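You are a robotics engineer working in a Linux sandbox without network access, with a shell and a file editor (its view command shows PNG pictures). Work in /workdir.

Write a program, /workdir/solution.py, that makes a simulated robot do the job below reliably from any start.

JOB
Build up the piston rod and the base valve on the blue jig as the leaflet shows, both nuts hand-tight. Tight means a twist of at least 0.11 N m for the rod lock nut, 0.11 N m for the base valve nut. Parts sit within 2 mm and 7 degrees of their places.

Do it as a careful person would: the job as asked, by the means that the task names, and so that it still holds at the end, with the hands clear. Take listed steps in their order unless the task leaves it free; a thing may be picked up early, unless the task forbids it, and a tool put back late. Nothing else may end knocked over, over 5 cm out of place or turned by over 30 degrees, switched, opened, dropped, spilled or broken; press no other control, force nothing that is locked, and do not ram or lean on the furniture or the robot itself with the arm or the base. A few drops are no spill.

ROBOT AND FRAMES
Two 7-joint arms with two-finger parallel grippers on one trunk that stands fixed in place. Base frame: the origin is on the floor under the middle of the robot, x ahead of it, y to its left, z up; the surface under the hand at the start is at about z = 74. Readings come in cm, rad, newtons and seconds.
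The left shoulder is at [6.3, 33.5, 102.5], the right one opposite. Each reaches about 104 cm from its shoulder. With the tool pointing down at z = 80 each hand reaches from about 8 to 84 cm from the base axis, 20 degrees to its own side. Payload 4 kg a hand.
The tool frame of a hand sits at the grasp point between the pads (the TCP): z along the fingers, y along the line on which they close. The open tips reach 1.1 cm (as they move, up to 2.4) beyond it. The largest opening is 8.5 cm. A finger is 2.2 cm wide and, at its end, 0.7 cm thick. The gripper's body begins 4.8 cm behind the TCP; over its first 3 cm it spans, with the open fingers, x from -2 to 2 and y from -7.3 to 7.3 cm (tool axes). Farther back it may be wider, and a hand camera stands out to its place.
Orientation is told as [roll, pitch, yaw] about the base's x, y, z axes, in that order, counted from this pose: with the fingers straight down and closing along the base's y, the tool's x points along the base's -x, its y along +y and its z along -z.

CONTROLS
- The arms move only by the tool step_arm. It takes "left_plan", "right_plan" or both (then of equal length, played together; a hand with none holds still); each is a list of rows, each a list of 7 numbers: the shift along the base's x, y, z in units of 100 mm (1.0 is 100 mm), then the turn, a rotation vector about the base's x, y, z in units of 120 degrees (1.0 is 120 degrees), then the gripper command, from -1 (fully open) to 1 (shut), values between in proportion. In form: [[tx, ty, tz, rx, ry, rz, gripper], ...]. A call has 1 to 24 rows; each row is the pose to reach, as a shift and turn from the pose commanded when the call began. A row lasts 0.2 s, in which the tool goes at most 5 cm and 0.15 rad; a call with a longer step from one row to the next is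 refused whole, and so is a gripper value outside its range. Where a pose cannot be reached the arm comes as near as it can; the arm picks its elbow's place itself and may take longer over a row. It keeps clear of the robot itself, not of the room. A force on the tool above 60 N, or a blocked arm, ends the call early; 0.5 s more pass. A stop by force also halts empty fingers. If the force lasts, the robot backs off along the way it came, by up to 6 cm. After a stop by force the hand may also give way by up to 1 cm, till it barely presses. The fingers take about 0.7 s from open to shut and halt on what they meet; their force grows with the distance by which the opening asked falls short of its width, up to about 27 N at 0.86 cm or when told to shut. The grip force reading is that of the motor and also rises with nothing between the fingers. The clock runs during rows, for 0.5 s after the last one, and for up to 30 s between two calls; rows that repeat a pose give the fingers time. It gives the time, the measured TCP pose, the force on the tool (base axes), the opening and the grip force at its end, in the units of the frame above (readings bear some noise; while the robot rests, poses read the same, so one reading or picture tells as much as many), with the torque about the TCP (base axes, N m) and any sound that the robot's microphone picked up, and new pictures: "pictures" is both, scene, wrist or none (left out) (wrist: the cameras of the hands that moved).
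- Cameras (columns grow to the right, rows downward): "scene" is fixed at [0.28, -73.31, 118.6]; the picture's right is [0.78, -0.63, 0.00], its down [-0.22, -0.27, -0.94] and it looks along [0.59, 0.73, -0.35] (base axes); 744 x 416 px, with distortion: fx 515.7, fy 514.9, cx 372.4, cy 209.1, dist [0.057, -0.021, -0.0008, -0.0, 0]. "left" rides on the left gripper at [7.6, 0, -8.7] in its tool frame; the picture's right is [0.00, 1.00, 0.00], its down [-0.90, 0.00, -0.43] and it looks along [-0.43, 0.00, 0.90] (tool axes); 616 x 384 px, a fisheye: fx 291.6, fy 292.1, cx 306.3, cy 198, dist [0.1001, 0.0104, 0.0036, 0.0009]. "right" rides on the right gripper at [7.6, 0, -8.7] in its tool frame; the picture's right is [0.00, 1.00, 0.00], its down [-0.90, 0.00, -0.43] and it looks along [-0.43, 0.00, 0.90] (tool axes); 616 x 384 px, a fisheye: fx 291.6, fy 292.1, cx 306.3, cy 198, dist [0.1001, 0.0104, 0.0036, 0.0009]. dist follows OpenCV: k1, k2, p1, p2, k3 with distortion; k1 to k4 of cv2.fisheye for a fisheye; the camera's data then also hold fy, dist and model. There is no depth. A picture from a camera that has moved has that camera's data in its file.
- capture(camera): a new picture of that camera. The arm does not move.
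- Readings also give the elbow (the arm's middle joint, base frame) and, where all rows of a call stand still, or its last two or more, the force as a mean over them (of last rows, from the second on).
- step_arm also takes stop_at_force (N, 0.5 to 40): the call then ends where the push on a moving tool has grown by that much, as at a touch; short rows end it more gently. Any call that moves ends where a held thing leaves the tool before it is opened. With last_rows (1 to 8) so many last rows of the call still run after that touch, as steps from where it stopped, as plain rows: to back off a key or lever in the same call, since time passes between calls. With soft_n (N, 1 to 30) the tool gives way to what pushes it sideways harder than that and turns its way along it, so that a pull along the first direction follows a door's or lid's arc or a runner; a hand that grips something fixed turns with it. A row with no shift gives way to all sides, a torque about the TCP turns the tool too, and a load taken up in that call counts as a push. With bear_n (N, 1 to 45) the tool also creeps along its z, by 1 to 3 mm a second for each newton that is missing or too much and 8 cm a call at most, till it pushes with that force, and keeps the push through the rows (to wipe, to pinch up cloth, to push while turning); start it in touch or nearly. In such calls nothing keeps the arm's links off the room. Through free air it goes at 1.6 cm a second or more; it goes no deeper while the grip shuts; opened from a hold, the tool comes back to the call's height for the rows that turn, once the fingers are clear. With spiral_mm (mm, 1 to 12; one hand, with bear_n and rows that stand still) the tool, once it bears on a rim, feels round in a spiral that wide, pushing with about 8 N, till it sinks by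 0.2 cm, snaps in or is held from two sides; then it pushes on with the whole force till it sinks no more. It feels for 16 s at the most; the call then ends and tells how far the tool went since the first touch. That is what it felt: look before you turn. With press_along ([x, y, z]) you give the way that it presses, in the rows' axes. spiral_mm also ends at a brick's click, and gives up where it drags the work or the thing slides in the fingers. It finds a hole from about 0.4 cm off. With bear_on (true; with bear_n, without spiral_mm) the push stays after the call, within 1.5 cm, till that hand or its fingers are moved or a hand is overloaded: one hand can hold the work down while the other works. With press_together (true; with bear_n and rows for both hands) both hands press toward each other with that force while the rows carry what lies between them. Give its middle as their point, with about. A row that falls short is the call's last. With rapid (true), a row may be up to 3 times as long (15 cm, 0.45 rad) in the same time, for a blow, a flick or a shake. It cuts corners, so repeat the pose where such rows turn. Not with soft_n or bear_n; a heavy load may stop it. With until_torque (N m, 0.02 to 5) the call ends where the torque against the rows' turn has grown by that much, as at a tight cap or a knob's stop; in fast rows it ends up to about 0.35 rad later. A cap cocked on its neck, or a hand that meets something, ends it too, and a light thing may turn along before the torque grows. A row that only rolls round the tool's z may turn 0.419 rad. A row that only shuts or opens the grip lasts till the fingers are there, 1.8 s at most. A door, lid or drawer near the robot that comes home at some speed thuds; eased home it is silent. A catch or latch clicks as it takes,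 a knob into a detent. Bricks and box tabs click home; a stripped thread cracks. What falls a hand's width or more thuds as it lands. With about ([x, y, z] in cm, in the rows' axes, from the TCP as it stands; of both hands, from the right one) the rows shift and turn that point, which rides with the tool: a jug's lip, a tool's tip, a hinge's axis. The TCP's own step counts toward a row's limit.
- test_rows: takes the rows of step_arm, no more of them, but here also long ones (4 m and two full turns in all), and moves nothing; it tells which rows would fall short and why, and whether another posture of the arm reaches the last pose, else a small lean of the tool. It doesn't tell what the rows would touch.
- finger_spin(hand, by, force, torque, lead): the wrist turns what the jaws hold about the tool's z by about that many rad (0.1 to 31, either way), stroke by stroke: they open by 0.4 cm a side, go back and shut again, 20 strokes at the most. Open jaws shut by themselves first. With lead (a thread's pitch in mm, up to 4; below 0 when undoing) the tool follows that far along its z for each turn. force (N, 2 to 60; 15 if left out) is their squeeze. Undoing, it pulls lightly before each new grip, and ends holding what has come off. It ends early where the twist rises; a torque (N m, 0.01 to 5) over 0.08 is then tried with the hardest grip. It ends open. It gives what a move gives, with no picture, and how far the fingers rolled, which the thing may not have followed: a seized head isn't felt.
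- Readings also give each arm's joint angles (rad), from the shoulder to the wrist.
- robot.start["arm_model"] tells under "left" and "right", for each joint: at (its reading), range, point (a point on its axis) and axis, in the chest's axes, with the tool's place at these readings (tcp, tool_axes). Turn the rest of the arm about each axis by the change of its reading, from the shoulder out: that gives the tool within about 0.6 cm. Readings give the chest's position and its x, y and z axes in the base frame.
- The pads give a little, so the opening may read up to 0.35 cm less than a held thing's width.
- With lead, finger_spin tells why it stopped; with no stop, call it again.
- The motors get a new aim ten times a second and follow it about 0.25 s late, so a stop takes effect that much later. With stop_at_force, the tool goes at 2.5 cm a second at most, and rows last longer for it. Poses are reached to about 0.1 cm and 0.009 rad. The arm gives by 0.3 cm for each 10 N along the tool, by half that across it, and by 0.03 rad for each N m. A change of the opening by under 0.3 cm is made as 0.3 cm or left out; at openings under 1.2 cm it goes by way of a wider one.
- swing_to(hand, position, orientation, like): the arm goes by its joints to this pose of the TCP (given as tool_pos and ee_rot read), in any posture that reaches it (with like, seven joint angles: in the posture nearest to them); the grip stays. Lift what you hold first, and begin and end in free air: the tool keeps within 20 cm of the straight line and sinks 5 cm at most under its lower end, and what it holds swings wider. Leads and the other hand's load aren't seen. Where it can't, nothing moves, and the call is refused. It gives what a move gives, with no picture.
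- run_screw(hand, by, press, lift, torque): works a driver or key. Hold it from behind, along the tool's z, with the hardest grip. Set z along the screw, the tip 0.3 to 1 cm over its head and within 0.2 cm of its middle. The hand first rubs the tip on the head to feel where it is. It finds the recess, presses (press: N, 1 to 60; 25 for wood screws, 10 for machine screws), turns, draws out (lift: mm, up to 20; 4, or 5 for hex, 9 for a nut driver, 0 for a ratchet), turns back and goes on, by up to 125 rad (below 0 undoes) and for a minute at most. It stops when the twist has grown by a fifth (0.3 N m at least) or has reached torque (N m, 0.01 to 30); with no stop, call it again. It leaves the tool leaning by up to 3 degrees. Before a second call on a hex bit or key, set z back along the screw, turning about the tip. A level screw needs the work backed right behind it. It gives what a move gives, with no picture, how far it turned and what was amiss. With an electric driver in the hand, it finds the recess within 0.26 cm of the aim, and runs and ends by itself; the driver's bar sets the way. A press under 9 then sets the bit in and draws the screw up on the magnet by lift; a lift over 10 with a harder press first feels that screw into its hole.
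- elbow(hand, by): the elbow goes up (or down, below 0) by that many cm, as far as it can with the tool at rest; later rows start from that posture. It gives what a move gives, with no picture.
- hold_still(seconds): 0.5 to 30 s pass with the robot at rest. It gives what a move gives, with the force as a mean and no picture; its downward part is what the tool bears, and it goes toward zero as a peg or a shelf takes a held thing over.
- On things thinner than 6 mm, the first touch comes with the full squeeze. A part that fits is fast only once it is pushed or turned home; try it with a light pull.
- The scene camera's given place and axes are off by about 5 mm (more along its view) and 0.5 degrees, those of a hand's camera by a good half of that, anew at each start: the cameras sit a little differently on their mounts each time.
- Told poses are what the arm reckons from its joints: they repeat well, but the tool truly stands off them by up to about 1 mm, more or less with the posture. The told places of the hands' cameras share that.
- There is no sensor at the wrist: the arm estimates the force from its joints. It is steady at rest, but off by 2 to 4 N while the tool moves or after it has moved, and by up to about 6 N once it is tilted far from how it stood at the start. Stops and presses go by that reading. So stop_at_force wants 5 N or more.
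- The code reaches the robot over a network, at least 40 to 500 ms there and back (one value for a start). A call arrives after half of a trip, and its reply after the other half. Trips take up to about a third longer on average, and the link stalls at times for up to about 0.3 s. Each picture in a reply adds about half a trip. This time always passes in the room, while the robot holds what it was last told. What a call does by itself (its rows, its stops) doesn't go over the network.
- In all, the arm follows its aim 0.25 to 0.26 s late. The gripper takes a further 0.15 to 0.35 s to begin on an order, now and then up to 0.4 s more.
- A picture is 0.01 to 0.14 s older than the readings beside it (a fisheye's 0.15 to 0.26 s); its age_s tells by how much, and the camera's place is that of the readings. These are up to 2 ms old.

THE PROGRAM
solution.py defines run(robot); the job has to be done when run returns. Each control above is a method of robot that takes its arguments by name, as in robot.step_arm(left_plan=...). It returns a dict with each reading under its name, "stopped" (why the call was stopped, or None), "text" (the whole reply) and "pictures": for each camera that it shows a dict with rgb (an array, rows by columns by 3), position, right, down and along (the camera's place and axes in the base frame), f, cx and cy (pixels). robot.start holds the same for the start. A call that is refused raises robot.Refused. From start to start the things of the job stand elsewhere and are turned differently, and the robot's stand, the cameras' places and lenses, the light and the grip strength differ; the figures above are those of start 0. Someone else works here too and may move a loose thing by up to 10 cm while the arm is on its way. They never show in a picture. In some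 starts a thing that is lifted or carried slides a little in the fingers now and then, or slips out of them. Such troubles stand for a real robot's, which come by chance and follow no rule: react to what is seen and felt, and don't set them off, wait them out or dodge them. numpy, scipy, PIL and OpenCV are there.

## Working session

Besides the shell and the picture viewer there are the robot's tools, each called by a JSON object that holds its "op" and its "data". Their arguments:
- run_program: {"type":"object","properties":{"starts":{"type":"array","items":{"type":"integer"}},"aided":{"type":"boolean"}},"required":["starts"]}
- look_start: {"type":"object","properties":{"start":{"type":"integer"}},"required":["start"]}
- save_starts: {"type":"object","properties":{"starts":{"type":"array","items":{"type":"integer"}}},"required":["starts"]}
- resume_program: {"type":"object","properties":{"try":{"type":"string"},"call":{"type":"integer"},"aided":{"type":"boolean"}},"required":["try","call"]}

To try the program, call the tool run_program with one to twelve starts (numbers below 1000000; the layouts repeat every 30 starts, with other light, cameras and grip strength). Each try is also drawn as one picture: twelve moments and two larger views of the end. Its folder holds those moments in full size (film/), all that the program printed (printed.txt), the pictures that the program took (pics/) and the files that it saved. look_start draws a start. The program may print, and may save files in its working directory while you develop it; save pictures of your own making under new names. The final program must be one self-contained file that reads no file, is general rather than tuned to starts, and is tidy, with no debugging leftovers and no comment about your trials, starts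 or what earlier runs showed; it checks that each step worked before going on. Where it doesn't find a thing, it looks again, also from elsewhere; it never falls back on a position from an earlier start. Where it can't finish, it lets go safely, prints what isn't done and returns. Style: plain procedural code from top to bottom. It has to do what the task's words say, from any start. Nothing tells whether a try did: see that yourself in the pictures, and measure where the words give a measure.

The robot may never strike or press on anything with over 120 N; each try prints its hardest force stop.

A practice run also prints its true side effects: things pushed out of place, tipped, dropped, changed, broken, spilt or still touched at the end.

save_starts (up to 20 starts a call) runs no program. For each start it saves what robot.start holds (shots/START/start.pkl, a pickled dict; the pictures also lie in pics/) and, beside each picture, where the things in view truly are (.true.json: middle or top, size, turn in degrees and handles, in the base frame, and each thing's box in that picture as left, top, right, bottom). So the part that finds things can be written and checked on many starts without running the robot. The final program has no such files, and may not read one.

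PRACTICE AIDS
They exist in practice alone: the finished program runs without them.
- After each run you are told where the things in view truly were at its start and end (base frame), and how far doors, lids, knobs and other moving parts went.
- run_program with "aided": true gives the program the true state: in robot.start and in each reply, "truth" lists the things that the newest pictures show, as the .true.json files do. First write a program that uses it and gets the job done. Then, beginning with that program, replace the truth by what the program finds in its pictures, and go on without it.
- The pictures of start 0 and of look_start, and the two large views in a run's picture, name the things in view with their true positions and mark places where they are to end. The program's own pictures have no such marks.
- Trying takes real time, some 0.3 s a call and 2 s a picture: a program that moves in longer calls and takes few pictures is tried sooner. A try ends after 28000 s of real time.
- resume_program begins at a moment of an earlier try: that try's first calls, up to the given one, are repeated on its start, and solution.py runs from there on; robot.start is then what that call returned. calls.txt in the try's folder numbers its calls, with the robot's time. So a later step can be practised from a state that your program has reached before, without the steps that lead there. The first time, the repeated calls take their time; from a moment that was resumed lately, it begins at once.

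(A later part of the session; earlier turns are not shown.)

```bash
cd /workdir; sed -n 1,520p solution.py
```

```text
"""Builds up the piston rod and the base valve on the blue jig.

Lengths are in cm, angles in degrees. A pose is (x, y, z, azimuth, tilt): the fingers lean
by the tilt from straight down toward the azimuth, with the hand camera on the upper side.
"""
from collections import namedtuple
from itertools import product
from types import SimpleNamespace

import cv2
import numpy as np
from scipy import ndimage, optimize
from scipy.spatial.transform import Rotation

TABLE = 74.0
HOVER = TABLE + 5.5
TRAVEL = 106.0
CELL = 0.15
WIDE = 8.5
CLEAR, TIGHT = 0.1, -0.7  # the least gap to the generously drawn obstacles: as a rule, and as a last resort
SIDE = {"left": 1, "right": -1}
CAMERA_PLACE = np.array([7.6, 0.0, -8.7])
CAMERA_AXES = np.array([[0, 1, 0], [-0.9026, 0, -0.4305], [-0.4305, 0, 0.9026]])
TOOL_AT_ZERO = np.diag([-1.0, 1.0, -1.0])
GREY = (0.35, 0.1, 0.0)

WORK_AREA = (54, 0), (20, 52)  # the middle and half the size of that part of the bench where things may be laid down
JIG_SIZE, BOARD_SIZE = (20.0, 9.0), (17.0, 11.0)
JIG_TOP, SCREW_TOP, CLAMP_TOP, SHOULDER = TABLE + 1.2, TABLE + 1.42, TABLE + 4.2, TABLE + 15.6
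BOARD_TOP, PEG_SEAT, PEG_TOP = TABLE + 0.8, TABLE + 1.9, TABLE + 3.1
LEAFLET_HEIGHT, LEAFLET_LEAN = 27.0, 0.56
PITCH, NUT_FLATS = 0.125, 1.7

# How far and which way a part that catches on a post is shifted for the next attempt.
NUDGES = [(0, 0), *product([0.09], (0, 180, 90, 270)), *product([0.16], (45, 225, 135, 315, 0, 180, 90, 270))]

# The camera's places for looking at the jig: how far short of it, how high, how far round it, and the hand's tilt.
JIG_VIEWS = (2, 119, 0, 25), (6, 111, -70, 28), (2, 111, 0, 12), (6, 111, 70, 28), (6, 111, 0, 45)

# What the parts go onto: how far along the jig it stands, its top, and the radii of the edges on that top.
POSTS = {"rod": (4.5, TABLE + 20.5, (0.2, 0.5)),
         "nest": (-5.5, TABLE + 4.15, (1.4, 1.75)),
         "bolt": (-5.5, TABLE + 7.65, (0.2, 0.45))}

# The pads take a part where it has this width, this far (lift) above its foot. From afar it is a spot:
# radius, tones of its rim, blueness of its core. From close by its top has the tones of face at the radius ring.
Part = namedtuple("Part", "size height width lift spot ring face")
PARTS = {
    "foam buffer": Part(3.4, 2.6, 3.4, 0.2, (2.08, 0.50, -0.38, 0.02, -0.40), 1.0, (0.51, -0.41, 0.20)),
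    "striker cap": Part(4.4, 1.0, 4.4, 0.06, (2.55, 1.28, 0.10, -0.76, 0.05), 1.4, (1.36, 0.10, -0.84)),
    "rod seal": Part(3.6, 0.9, 3.6, 0.2, (1.88, 0.34, 0.12, -0.70, 0.05), 1.5, (0.35, 0.12, -0.93)),
    "guide bush": Part(4.2, 2.0, 2.8, 0.8, (2.22, 0.34, 0.13, 0.07, -0.02), 1.1, (0.34, 0.13, 0.0)),
    "rebound bumper": Part(2.5, 1.0, 2.5, 0.15, (1.66, 0.87, -0.32, -0.21, -0.13), 0.95, (1.02, -0.54, -0.25)),
    "top-out spring": Part(2.2, 2.6, 2.2, 0.3, (1.47, -0.02, 0.59, -0.65, 0.59), 0.92, (-0.01, 0.68, -0.45)),
    "spring collar": Part(2.8, 0.8, 2.8, 0.15, (1.61, 0.37, 0.07, 0.44, 0.04), 1.0, (0.36, 0.07, 0.43)),
    "stop plate": Part(2.3, 0.5, 2.3, -0.4, (1.25, 0.36, 0.12, -0.05, 0.10), 0.8, (0.35, 0.12, -0.18)),
    "small disc": Part(1.9, 0.2, 1.9, -0.4, (1.05, 0.49, -0.28, -0.20, -0.05), 0.7, (0.56, -0.55, -0.45)),
    "large disc": Part(2.7, 0.2, 2.7, -0.4, (1.5, 0.0, 0.56, -0.25, 0.25), 0.9, (-0.07, 0.64, -0.43)),
    "banded piston": Part(3.2, 1.5, 3.2, 0.15, (1.88, 0.81, -0.26, -0.59, -0.30), 1.35, (0.88, -0.38, -0.61)),
    "spacer sleeve": Part(1.8, 1.0, 1.8, 0.15, (0.98, 0.24, 0.09, -0.88, 0.08), 0.65, (0.33, 0.12, -0.92)),
    "rod lock nut": Part(1.9, 1.2, 1.7, 0.2, (1.01, 0.29, 0.04, -0.21, 0.27), 0.52, (0.15, 0.46, -0.37)),
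    "valve bolt": Part(1.9, 4.1, 0.8, 1.0, (1.05, 0.35, -0.15, -0.18, -0.14), 0.68, (0.40, -0.20, -0.25)),
    "valve body": Part(3.6, 1.1, 3.6, 0.15, (1.89, 0.37, 0.08, -0.21, 0.09), 1.5, (0.36, 0.08, -0.20)),
    "cone spring": Part(2.05, 1.2, 1.9, 0.17, (1.36, 0.56, 0.55, -0.48, 0.31), 0.8, (0.80, 0.80, -0.56)),
    "base valve nut": Part(1.9, 0.85, 1.7, 0.15, (0.98, 0.32, 0.08, -0.07, 0.08), 0.62, (0.34, 0.09, -0.08)),
}

# Parts that have a right way up: how high their widest section is, and their widths just above it and at the top.
ONE_WAY = {"foam buffer": (1.1, 3.1, 2.6), "striker cap": (0.5, 3.9, 3.9), "rod seal": (0.9, 3.6, 3.6),
           "guide bush": (0.6, 2.8, 2.8), "rod lock nut": (0.8, 1.45, 1.45), "valve bolt": (0.7, 0.8, 0.8),
           "cone spring": (0.1, 2.2, 1.6)}

# How far from upright the tapered parts lean when they lie on their side.
ON_SIDE = {"guide bush": 116, "cone spring": 104, "valve bolt": 99}

# Rings that show on a part's top alone: their radius, a plain radius beside them, and which tone differs by how much.
MARKS = {"striker cap": (1.9, 1.6, 2, -0.18), "rod seal": (1.1, 1.45, 2, 0.4), "rod lock nut": (0.45, 0.75, 1, 0.6)}

# The leaflet's steps: the part, what it goes onto, and how high over the bench its foot comes to lie.
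STEPS = [("foam buffer", "rod", 4.2), ("striker cap", "rod", 6.8), ("rod seal", "rod", 7.8),
         ("guide bush", "rod", 8.7), ("rebound bumper", "rod", 10.7), ("top-out spring", "rod", 11.7),
         ("spring collar", "rod", 14.25), ("stop plate", "rod", 15.65), ("small disc", "rod", 16.2),
         ("large disc", "rod", 16.4), ("banded piston", "rod", 16.65), ("large disc", "rod", 18.2),
         ("small disc", "rod", 18.45), ("spacer sleeve", "rod", 18.7), ("rod lock nut", "rod", 19.7),
         ("valve bolt", "nest", 3.55), ("valve body", "bolt", 4.35), ("large disc", "bolt", 5.5),
         ("cone spring", "bolt", 5.7), ("base valve nut", "bolt", 6.9)]

now = SimpleNamespace()


# ---------------------------------------------------------------- moving

def heading(angle):
    return np.array([np.cos(np.radians(angle)), np.sin(np.radians(angle))])


def wrap(angle, period=360):
    return (angle + period / 2) % period - period / 2


def tool_axes(azimuth, tilt):
    turn = Rotation.from_euler("ZY", [azimuth, -tilt], degrees=True)
    return turn.as_matrix() @ np.diag([1.0, -1.0, -1.0])


def measured_axes(hand):
    return Rotation.from_euler("xyz", now.reply[hand + "_ee_rot"]).as_matrix() @ TOOL_AT_ZERO


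def pose_of(hand):
    axes = measured_axes(hand)
    azimuth = np.degrees(np.arctan2(axes[0, 1], -axes[1, 1]))
    tilt = np.degrees(np.arctan2(axes[2, 0], -axes[2, 2]))
    return np.array([*now.reply[hand + "_tool_pos"], azimuth, tilt])


def opening(hand):
    return now.reply[hand + "_gripper_width"]


def shifted(pose, dx=0.0, dy=0.0, dz=0.0):
    return np.array(pose, float) + [dx, dy, dz, 0, 0]


def at_height(pose, z):
    return shifted(pose, dz=z - pose[2])


def pose_with(point, place, azimuth, tilt):
    """The pose that puts this point of the tool's frame at this place."""
    return np.array([*(place - tool_axes(azimuth, tilt) @ point), azimuth, tilt])


def line_through(poses, step, turn):
    """Poses at most a step and a turn apart, along straight lines from the first pose through the others."""
    path, pose = [], poses[0]
    for target in poses[1:]:
        way = np.array(target, float) - pose
        way[3] = wrap(way[3])
        count = int(max(1, np.ceil(np.linalg.norm(way[:3]) / step), np.ceil(np.hypot(*way[3:]) / turn)))
        path += [pose + way * (k + 1) / count for k in range(count)]
        pose = path[-1]
    return path


def note(hand, reply, wanted=None):
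    """Keeps a reply, and the pose from which the hand's next rows count: its readings scatter round that pose."""
    now.reply = reply
    place, axes = np.array(reply[hand + "_tool_pos"]), measured_axes(hand)
    if wanted is not None and np.abs(wanted[:3] - place).max() < 0.12:
        turn = Rotation.from_matrix(tool_axes(*wanted[3:]) @ axes.T).as_rotvec()
        place, axes = place + 0.7 * (wanted[:3] - place), Rotation.from_rotvec(0.7 * turn).as_matrix() @ axes
    now.aim[hand] = place, axes


def rows_for(hand, poses):
    place, axes = now.aim[hand]
    rows = []
    for pose in poses:
        turn = Rotation.from_matrix(tool_axes(*pose[3:]) @ axes.T).as_rotvec() / np.radians(120)
        rows.append([float(v) for v in (*(pose[:3] - place) / 10, *turn, now.grip[hand])])
    return rows


def set_width(hand, width):
    now.grip[hand] = float(np.clip(1 - width / 4.27, -1, 1))


def jaws(hand, width):
    set_width(hand, width)
    now.reply = now.robot.step_arm(**{hand + "_plan": [[0, 0, 0, 0, 0, 0, now.grip[hand]]] * 3})


def follow(hand, path, **options):
    """Goes through the poses, one a row; tells whether the last one was reached without a stop."""
    for first in range(0, len(path), 24):
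        part = path[first:first + 24]
        try:
            reply = now.robot.step_arm(**{hand + "_plan": rows_for(hand, part)}, **options)
        except now.robot.Refused:
            return False
        note(hand, reply, at_height(part[-1], reply[hand + "_tool_pos"][2]) if reply["stopped"] else part[-1])
        miss = pose_of(hand) - part[-1]
        if reply["stopped"] or np.abs(miss[:3]).max() > 0.5 or np.abs(wrap(miss[3:])).max() > 2.5:
            return False
    return True


def move(hand, *targets, step=4.5, width=None, hold=0):
    """Goes through the poses in straight lines; tells whether the last one was reached."""
    if width is not None:
        set_width(hand, width)
    path = line_through([pose_of(hand), *targets], step, 7.5)
    return follow(hand, path + path[-1:] * hold)


def lower(hand, pose, step, force):
    """Goes straight down to the pose; tells whether it got there without a touch."""
    over = at_height(pose, pose_of(hand)[2])
    path = line_through([pose_of(hand), over], 3, 5)[:-1] + line_through([over, pose], step, 5)
    return follow(hand, path, stop_at_force=force)


def arm_posture(hand, pose):
    """Joint angles with the elbow straight up, the wrist's distance from the shoulder, and the elbow."""
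    side, axes, upper, fore = SIDE[hand], tool_axes(*pose[3:]), 42.1, 31.4
    shoulder = np.array([6.0, 33.0 * side, 102.5])
    wrist = np.array(pose[:3]) - 31.0 * axes[:, 2] - shoulder
    span, plane = np.linalg.norm(wrist), np.arctan2(wrist[1], wrist[0])
    bend = np.arccos(np.clip((span ** 2 - upper ** 2 - fore ** 2) / (2 * upper * fore), -1, 1))
    lean = np.arccos(wrist[2] / span) - np.arctan2(fore * np.sin(bend), upper + fore * np.cos(bend))
    rest = Rotation.from_euler("ZY", [plane, lean + bend]).as_matrix().T @ axes @ np.diag([-1.0, -1.0, 1.0])
    twist, spin = np.arctan2(rest[1, 2], rest[0, 2]), np.arctan2(rest[2, 1], -rest[2, 0])
    pitch = np.arccos(np.clip(rest[2, 2], -1, 1))
    if abs(twist) > np.pi / 2:
        twist, pitch, spin = wrap(twist + np.pi, 2 * np.pi), -pitch, wrap(spin + np.pi, 2 * np.pi)
    elbow = shoulder + upper * np.array([np.sin(lean) * np.cos(plane), np.sin(lean) * np.sin(plane), np.cos(lean)])
    return np.array([-side * plane, lean, 0, bend, side * twist, pitch, side * spin]), span, elbow


def swing(hand, pose):
    """Goes by the joints to a pose in free air, ending with the elbow up."""
    orientation = Rotation.from_matrix(tool_axes(*pose[3:]) @ TOOL_AT_ZERO).as_euler("xyz")
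    try:
        reply = now.robot.swing_to(hand=hand, position=[float(v) for v in pose[:3]], orientation=orientation.tolist(),
                                   like=arm_posture(hand, pose)[0].tolist())
    except now.robot.Refused:
        return False
    note(hand, reply, pose)
    return np.abs(pose_of(hand)[:3] - pose[:3]).max() < 1


def pivot(hand, angle, point):
    """Turns the hand about the plumb line through this point of the tool, counterclockwise as seen from above."""
    count, about = int(abs(angle) / 8) + 1, (measured_axes(hand) @ point).tolist()
    rows = [[0, 0, 0, 0, 0, float(angle / 120 * (k + 1) / count), now.grip[hand]] for k in range(count)]
    note(hand, now.robot.step_arm(**{hand + "_plan": rows}, about=about))


def entry_over(hand, pose):
    """A pose at travel height over this one, drawn toward the shoulder as far as the reach needs."""
    entry = at_height(pose, max(TRAVEL, pose[2]))
    inward = np.array([6, 33 * SIDE[hand]]) + 31 * tool_axes(*pose[3:])[:2, 2] - pose[:2]
    for _ in range(25):
        if arm_posture(hand, entry)[1] < 71:
            break
        entry = shifted(entry, *inward / np.linalg.norm(inward))
    return entry


def rise(hand):
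    pose = pose_of(hand)
    if pose[2] < TRAVEL - 1:
        move(hand, at_height(pose, min(pose[2] + 4, TRAVEL)), entry_over(hand, pose))


def other_hand(hand):
    return "left" if hand == "right" else "right"


def rest_pose(hand):
    return np.array([30, 52 * SIDE[hand], 110, 0, 10.0])


def park(hand):
    if np.linalg.norm(pose_of(hand)[:3] - rest_pose(hand)[:3]) > 3:
        rise(hand)
        if not swing(hand, rest_pose(hand)):
            move(hand, rest_pose(hand))


def travel(hand, pose):
    """Clears the other hand away and goes to a pose at travel height."""
    park(other_hand(hand))
    rise(hand)
    if swing(hand, pose) or swing(hand, pose):
        return True
    park(hand)
    return swing(hand, pose) or move(hand, pose)


# ---------------------------------------------------------------- cameras

def mounted(view, mounts):
    """The view with its camera placed by the tool's pose and by the correction of that hand's mount."""
    mount = mounts[view["hand"]]
    axes = CAMERA_AXES @ Rotation.from_rotvec(mount[3:]).as_matrix().T @ view["tool"].T
    return dict(view, axes=axes, place=view["tcp"] + view["tool"] @ (CAMERA_PLACE + mount[:3]))


def tones(rgb):
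    """Redness, blueness and lightness of each pixel as logarithms, counted from the green bench's."""
    logs = np.log(cv2.GaussianBlur(rgb.astype(np.float32), (0, 0), 0.6) + 12)
    tone = np.dstack([logs[..., 0] - logs[..., 1], logs[..., 2] - logs[..., 1], logs[..., 1]])
    bench = (tone[..., 0] < -0.2) & (np.abs(tone[..., 1]) < 0.3) & (tone[..., 2] > 4)
    return tone - (np.median(tone[bench], axis=0) if bench.sum() > 500 else np.float32([-0.4, -0.1, 4.9]))


def look(hand):
    now.reply = now.robot.step_arm(**{hand + "_plan": [[0, 0, 0, 0, 0, 0, now.grip[hand]]]}, pictures="wrist")
    view = dict(now.reply["pictures"][hand], hand=hand, tool=measured_axes(hand), opening=opening(hand),
                tcp=np.array(now.reply[hand + "_tool_pos"]))
    view["tone"] = tones(view["rgb"])
    return mounted(view, now.mounts)


def project(view, points):
    local = (np.asarray(points, float) - view["place"]) @ view["axes"].T
    off = np.hypot(local[..., 0], local[..., 1]) + 1e-9
    angle = np.arctan2(off, local[..., 2])
    scale = angle * np.polyval([*view["dist"][3::-1], 1], angle ** 2) / off
    return local[..., :2] * scale[..., None] * [view["f"], view["fy"]] + [view["cx"], view["cy"]]


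def camera_over(x, y, z, azimuth, tilt):
    """The pose that puts the hand's camera at this place."""
    return pose_with(CAMERA_PLACE, np.array([x, y, z]), azimuth, tilt)


# ---------------------------------------------------------------- finding things

def sample(view, points, columns=()):
    """The tones at these points, and where neither the fingers nor these columns (place, radius, top) hide them."""
    pixels = project(view, points).astype(np.float32)
    column, row = pixels[..., 0], pixels[..., 1]
    aside = np.abs(column - view["cx"])
    clear = (row > 3) & (aside < 300) & ((row < 215) | ((row < 330) & (aside < 11 * view["opening"] - 10)))
    x, y, z = np.moveaxis(points - view["place"], -1, 0)
    for xy, radius, top in columns:
        dx, dy = xy - view["place"][:2]
        share = np.clip((dx * x + dy * y) / (x ** 2 + y ** 2 + 1e-9), (top - view["place"][2]) / z, 1)
        clear &= np.hypot(dx - share * x, dy - share * y) > radius
    return cv2.remap(view["tone"], column, row, cv2.INTER_LINEAR), clear


def level_grid(centre, half, step, z):
    xs, ys = (c + np.arange(-round(h / step), round(h / step) + 1) * step for c, h in zip(centre, half))
    return np.stack(np.meshgrid(xs, ys, [z], indexing="ij"), -1)[:, :, 0]


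def fused(views, grid, columns):
    """Tones on the grid as the median of the three steepest views, and where any view shows it."""
    layers, slants = [], []
    for view in views:
        tone, clear = sample(view, grid, columns)
        ray = grid - view["place"]
        layers.append(tone)
        slants.append(np.where(clear, np.hypot(ray[..., 0], ray[..., 1]) / -ray[..., 2], 9))
    order = np.argsort(slants, axis=0)[:3]
    layers = np.take_along_axis(np.array(layers), order[..., None], 0)
    slants = np.take_along_axis(np.array(slants), order, 0)
    return np.median(np.where(slants[..., None] < 1.1, layers, layers[0]), axis=0), slants[0] < 1.1


def large_patches(mask):
    labels, _ = ndimage.label(mask)
    return (labels > 0) & (np.bincount(labels.ravel())[labels] * CELL ** 2 > 25)


def bare_bench(tone, seen):
    colour = np.hypot(tone[..., 0], tone[..., 1])
    green = ((colour < 0.1) & seen).astype(np.float32)
    light = cv2.GaussianBlur(tone[..., 2] * green, (0, 0), 14) / (cv2.GaussianBlur(green, (0, 0), 14) + 1e-3)
    odd = np.hypot(colour, 0.3 * (tone[..., 2] - light))
    return large_patches((cv2.GaussianBlur(odd, (0, 0), 1) < 0.15) & seen)


def bare_board(tone, seen):
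    return large_patches((np.hypot(tone[..., 0] - 0.35, tone[..., 1] - 0.09) < 0.15) & (tone[..., 2] > 0.15) & seen)


def on_plate(plate, along, across):
    middle, angle = plate
    return middle + along * heading(angle) + across * heading(angle + 90)


def beyond(points, plate, size):
    """How far the points lie outside the edge of a plate, given as its middle and heading."""
    along, across = ((points[..., :2] - plate[0]) @ heading(plate[1] + turn) for turn in (0, 90))
    return np.maximum(np.abs(along) - size[0] / 2, np.abs(across) - size[1] / 2)


def find_plate(mask, grid, size):
    """Middle and heading of the rectangle of this size that the mask fills best, or None."""
    around, coarse = level_grid((0, 0), (12.6, 12.6), 2 * CELL, 0), mask[::2, ::2].astype(np.float32)
    best, plate = 0.55, None
    for angle in range(0, 180, 2):
        edge = beyond(around, ((0, 0), angle), size)
        inner, outer = (edge < 0) & (edge > -1.5), (edge > 0) & (edge < 1.5)
        fill = cv2.filter2D(coarse, -1, inner / inner.sum() - outer / outer.sum())
        if fill.max() > best:
            best, plate = fill.max(), (grid[::2, ::2, :2].reshape(-1, 2)[fill.argmax()], angle)
    return plate


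def find_jig(tone, grid):
    """The blue plate, heading from the nest toward the rod's clamp, or None."""
    blue = (tone[..., 1] > 0.5) & (tone[..., 0] < 0.2)
    jig = find_plate(blue, grid, JIG_SIZE)
    if jig is None:
        return None
    ends = [beyond(grid, (on_plate(jig, along, 0), jig[1]), (4.5, 4.5)) < 0 for along in (4.5, -4.5)]
    return jig[0], jig[1] + (0 if tone[..., 2][ends[0]].mean() > tone[..., 2][ends[1]].mean() else 180)


def find_leaflet(bench, grid):
    """The x of the leaflet's foot and the y of its two ends, or None."""
    rows, columns = np.flatnonzero(bench.sum(axis=1) > 60), np.flatnonzero(bench.sum(axis=0) > 60)
    inner = np.s_[rows[0] + 15:rows[-1] - 15, columns[0] + 15:columns[-1] - 15]
    labels, _ = ndimage.label(ndimage.binary_opening(~bench[inner], np.ones((3, 3)), iterations=18))
    best = None
    for label in np.unique(labels[-20:]):
        points = grid[inner][labels == label]
        if label and (best is None or len(points) > len(best)):
            best = points
    if best is None:
        return None
    foot = best[best[:, 0] < best[:, 0].min() + 2.5]
    return best[:, 0].min(), foot[:, 1].min(), foot[:, 1].max()


def pegs():
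    return [on_plate(now.board, along, across) for along in (-5.6, 0, 5.6) for across in (-2.8, 2.8)]


def post_place(post):
    return on_plate(now.jig, POSTS[post][0], 0)


def post_columns():
    """The rod's clamp and the two posts with all that goes onto them, as columns (place, radius, top)."""
    rod, bolt = post_place("rod"), post_place("bolt")
    return [(rod, 3.0, CLAMP_TOP), (rod, 2.0, POSTS["rod"][1]), (bolt, 1.9, POSTS["bolt"][1])]


def ground(points):
    """The height of the jig's plate, the disc board or the bench under these points."""
    on_jig, on_board = beyond(points, now.jig, JIG_SIZE) < -0.25, beyond(points, now.board, BOARD_SIZE) < -0.25
    return np.where(on_jig, JIG_TOP, np.where(on_board, BOARD_TOP, TABLE))


def in_reach(points):
    return np.hypot(points[..., 0] - 6, np.abs(points[..., 1]) - 33) < 92


def small_things(tone, seen, bench, grid):
    """Spots that have the size of a part: each one's place, and its looks (radius, rim tones, core blueness)."""
    bare = bench | (beyond(grid, now.jig, JIG_SIZE) < 0.3) | (beyond(grid, now.board, BOARD_SIZE) < 0.3)
    depth = cv2.GaussianBlur(ndimage.distance_transform_edt(~bare) * CELL, (0, 0), 1)
    peaks = (depth == ndimage.maximum_filter(depth, 19)) & (depth > 0.5) & (depth < 2.7) & in_reach(grid)
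    spots = []
    for i, j in np.argwhere(peaks):
        near = np.s_[max(i - 25, 0):i + 26, max(j - 25, 0):j + 26]
        places, radius = grid[near][..., :2], depth[i, j] + 0.1
        away = np.linalg.norm(places - grid[i, j, :2], axis=-1)
        if not seen[near][away < radius + 0.3].all() or bare[near][np.abs(away - radius - 0.7) < 0.15].mean() < 0.6:
            continue
        body = ~bare[near] & (away < radius + 0.4)
        xy, radius = places[body].mean(axis=0), np.sqrt(body.sum() / np.pi) * CELL
        away = np.linalg.norm(places - xy, axis=-1)
        rim = np.median(tone[near][(away > 0.45 * radius) & (away < 0.8 * radius)], axis=0)
        if all(np.linalg.norm(xy - other) > 1.4 for other, _ in spots):
            spots.append((xy, np.r_[radius, rim, tone[near][away < 0.4, 1].mean()]))
    return spots


def new_patches(tone, seen, bench, grid):
    """Place and tones of each patch of a part's size, in reach and off the leaflet, that was not there at first."""
    (foot, low, high), x, y = now.leaflet, grid[..., 0], grid[..., 1]
    edge = cv2.convexHull(np.argwhere(bench)[:, ::-1].astype(np.int32))
    top = cv2.fillConvexPoly(np.zeros(bench.shape, np.uint8), edge, 1)
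    new = np.linalg.norm((tone - now.first_map) * [1, 1, 0.4], axis=-1) > 0.14
    new &= seen & ~bench & ~bare_board(tone, seen)
    new &= (top > 0) & (ndimage.distance_transform_edt(~bench) * CELL < 6) & in_reach(grid)
    new &= (x < foot) | (np.maximum(low - y, y - high) > 0.5 * (x - foot))
    labels, _ = ndimage.label(ndimage.binary_opening(new, np.ones((3, 3))))
    areas = np.bincount(labels.ravel()) * CELL ** 2
    patches = [labels == label for label in np.flatnonzero((areas > 0.35) & (areas < 25))]
    return [(grid[patch][:, :2].mean(axis=0), np.median(tone[patch], axis=0)) for patch in patches]


def peg_tones(views, peg):
    """The tones of what sits on this peg, from that one of the steepest views which has the least glare."""
    ring = np.array([[[*peg + 0.7 * heading(angle), PEG_SEAT + 0.2] for angle in range(0, 360, 10)]])
    steepest_first = sorted(views, key=lambda view: np.linalg.norm(view["place"][:2] - peg))
    samples = [sample(view, ring, post_columns()) for view in steepest_first]
    shown = [np.median(tone[0], axis=0) for tone, clear in samples if clear.all()]
    return min(shown[:3], key=lambda tone: tone[2], default=np.zeros(3))


def rings(view, centres, radii):
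    """Tones on level circles round each centre, as centre x radius x direction x tone."""
    angles = np.arange(0, 360, 7.5)
    offsets = np.r_[heading(angles), [0 * angles]].T * np.asarray(radii)[:, None, None]
    pixels = project(view, np.reshape(centres, (-1, 1, 3)) + offsets.reshape(-1, 3)).astype(np.float32)
    tone = cv2.remap(view["tone"], pixels[..., 0], pixels[..., 1], cv2.INTER_LINEAR)
    return tone.reshape(-1, len(radii), len(angles), 3)


def round_centre(view, guess, inner, outer, reach):
    """The point near the guess, at its height, round which edges between these radii run most evenly."""
    centre, radii = np.array(guess, float), np.arange(inner - 0.06, outer + 0.12, 0.06)
    for half, step in ((reach, 0.12), (0.12, 0.04), (0.04, 0.01)):
        centres = level_grid(centre[:2], (half, half), step, centre[2]).reshape(-1, 3)
        tone = rings(view, centres, radii) * [1, 1, 0.6]
        edges = tone[:, 2:] - tone[:, :-2]
        edges /= np.sqrt(1 + (edges ** 2).sum(axis=-1, keepdims=True) / 0.3 ** 2)
        centre = centres[(edges.mean(axis=2) ** 2).sum(axis=(1, 2)).argmax()]
    return centre


def screw_pixel(view, guess):
    """Where the picture shows the jig's screw that is near this point, or None."""
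    centre = np.array(guess)
    for _ in range(5):
        grid = level_grid(centre[:2], (0.92, 0.92), 0.04, centre[2])
        tone, clear = sample(view, grid)
        away, blue = np.linalg.norm(grid - centre, axis=-1), tone[..., 1] - tone[..., 0]
        plate, head = np.percentile(blue[away < 0.8], 75), np.percentile(blue[away < 0.6], 10)
        weight = np.clip(2 * (plate - blue) / (plate - head + 1e-3) - 0.5, 0, 1) * (away < 0.68)
```

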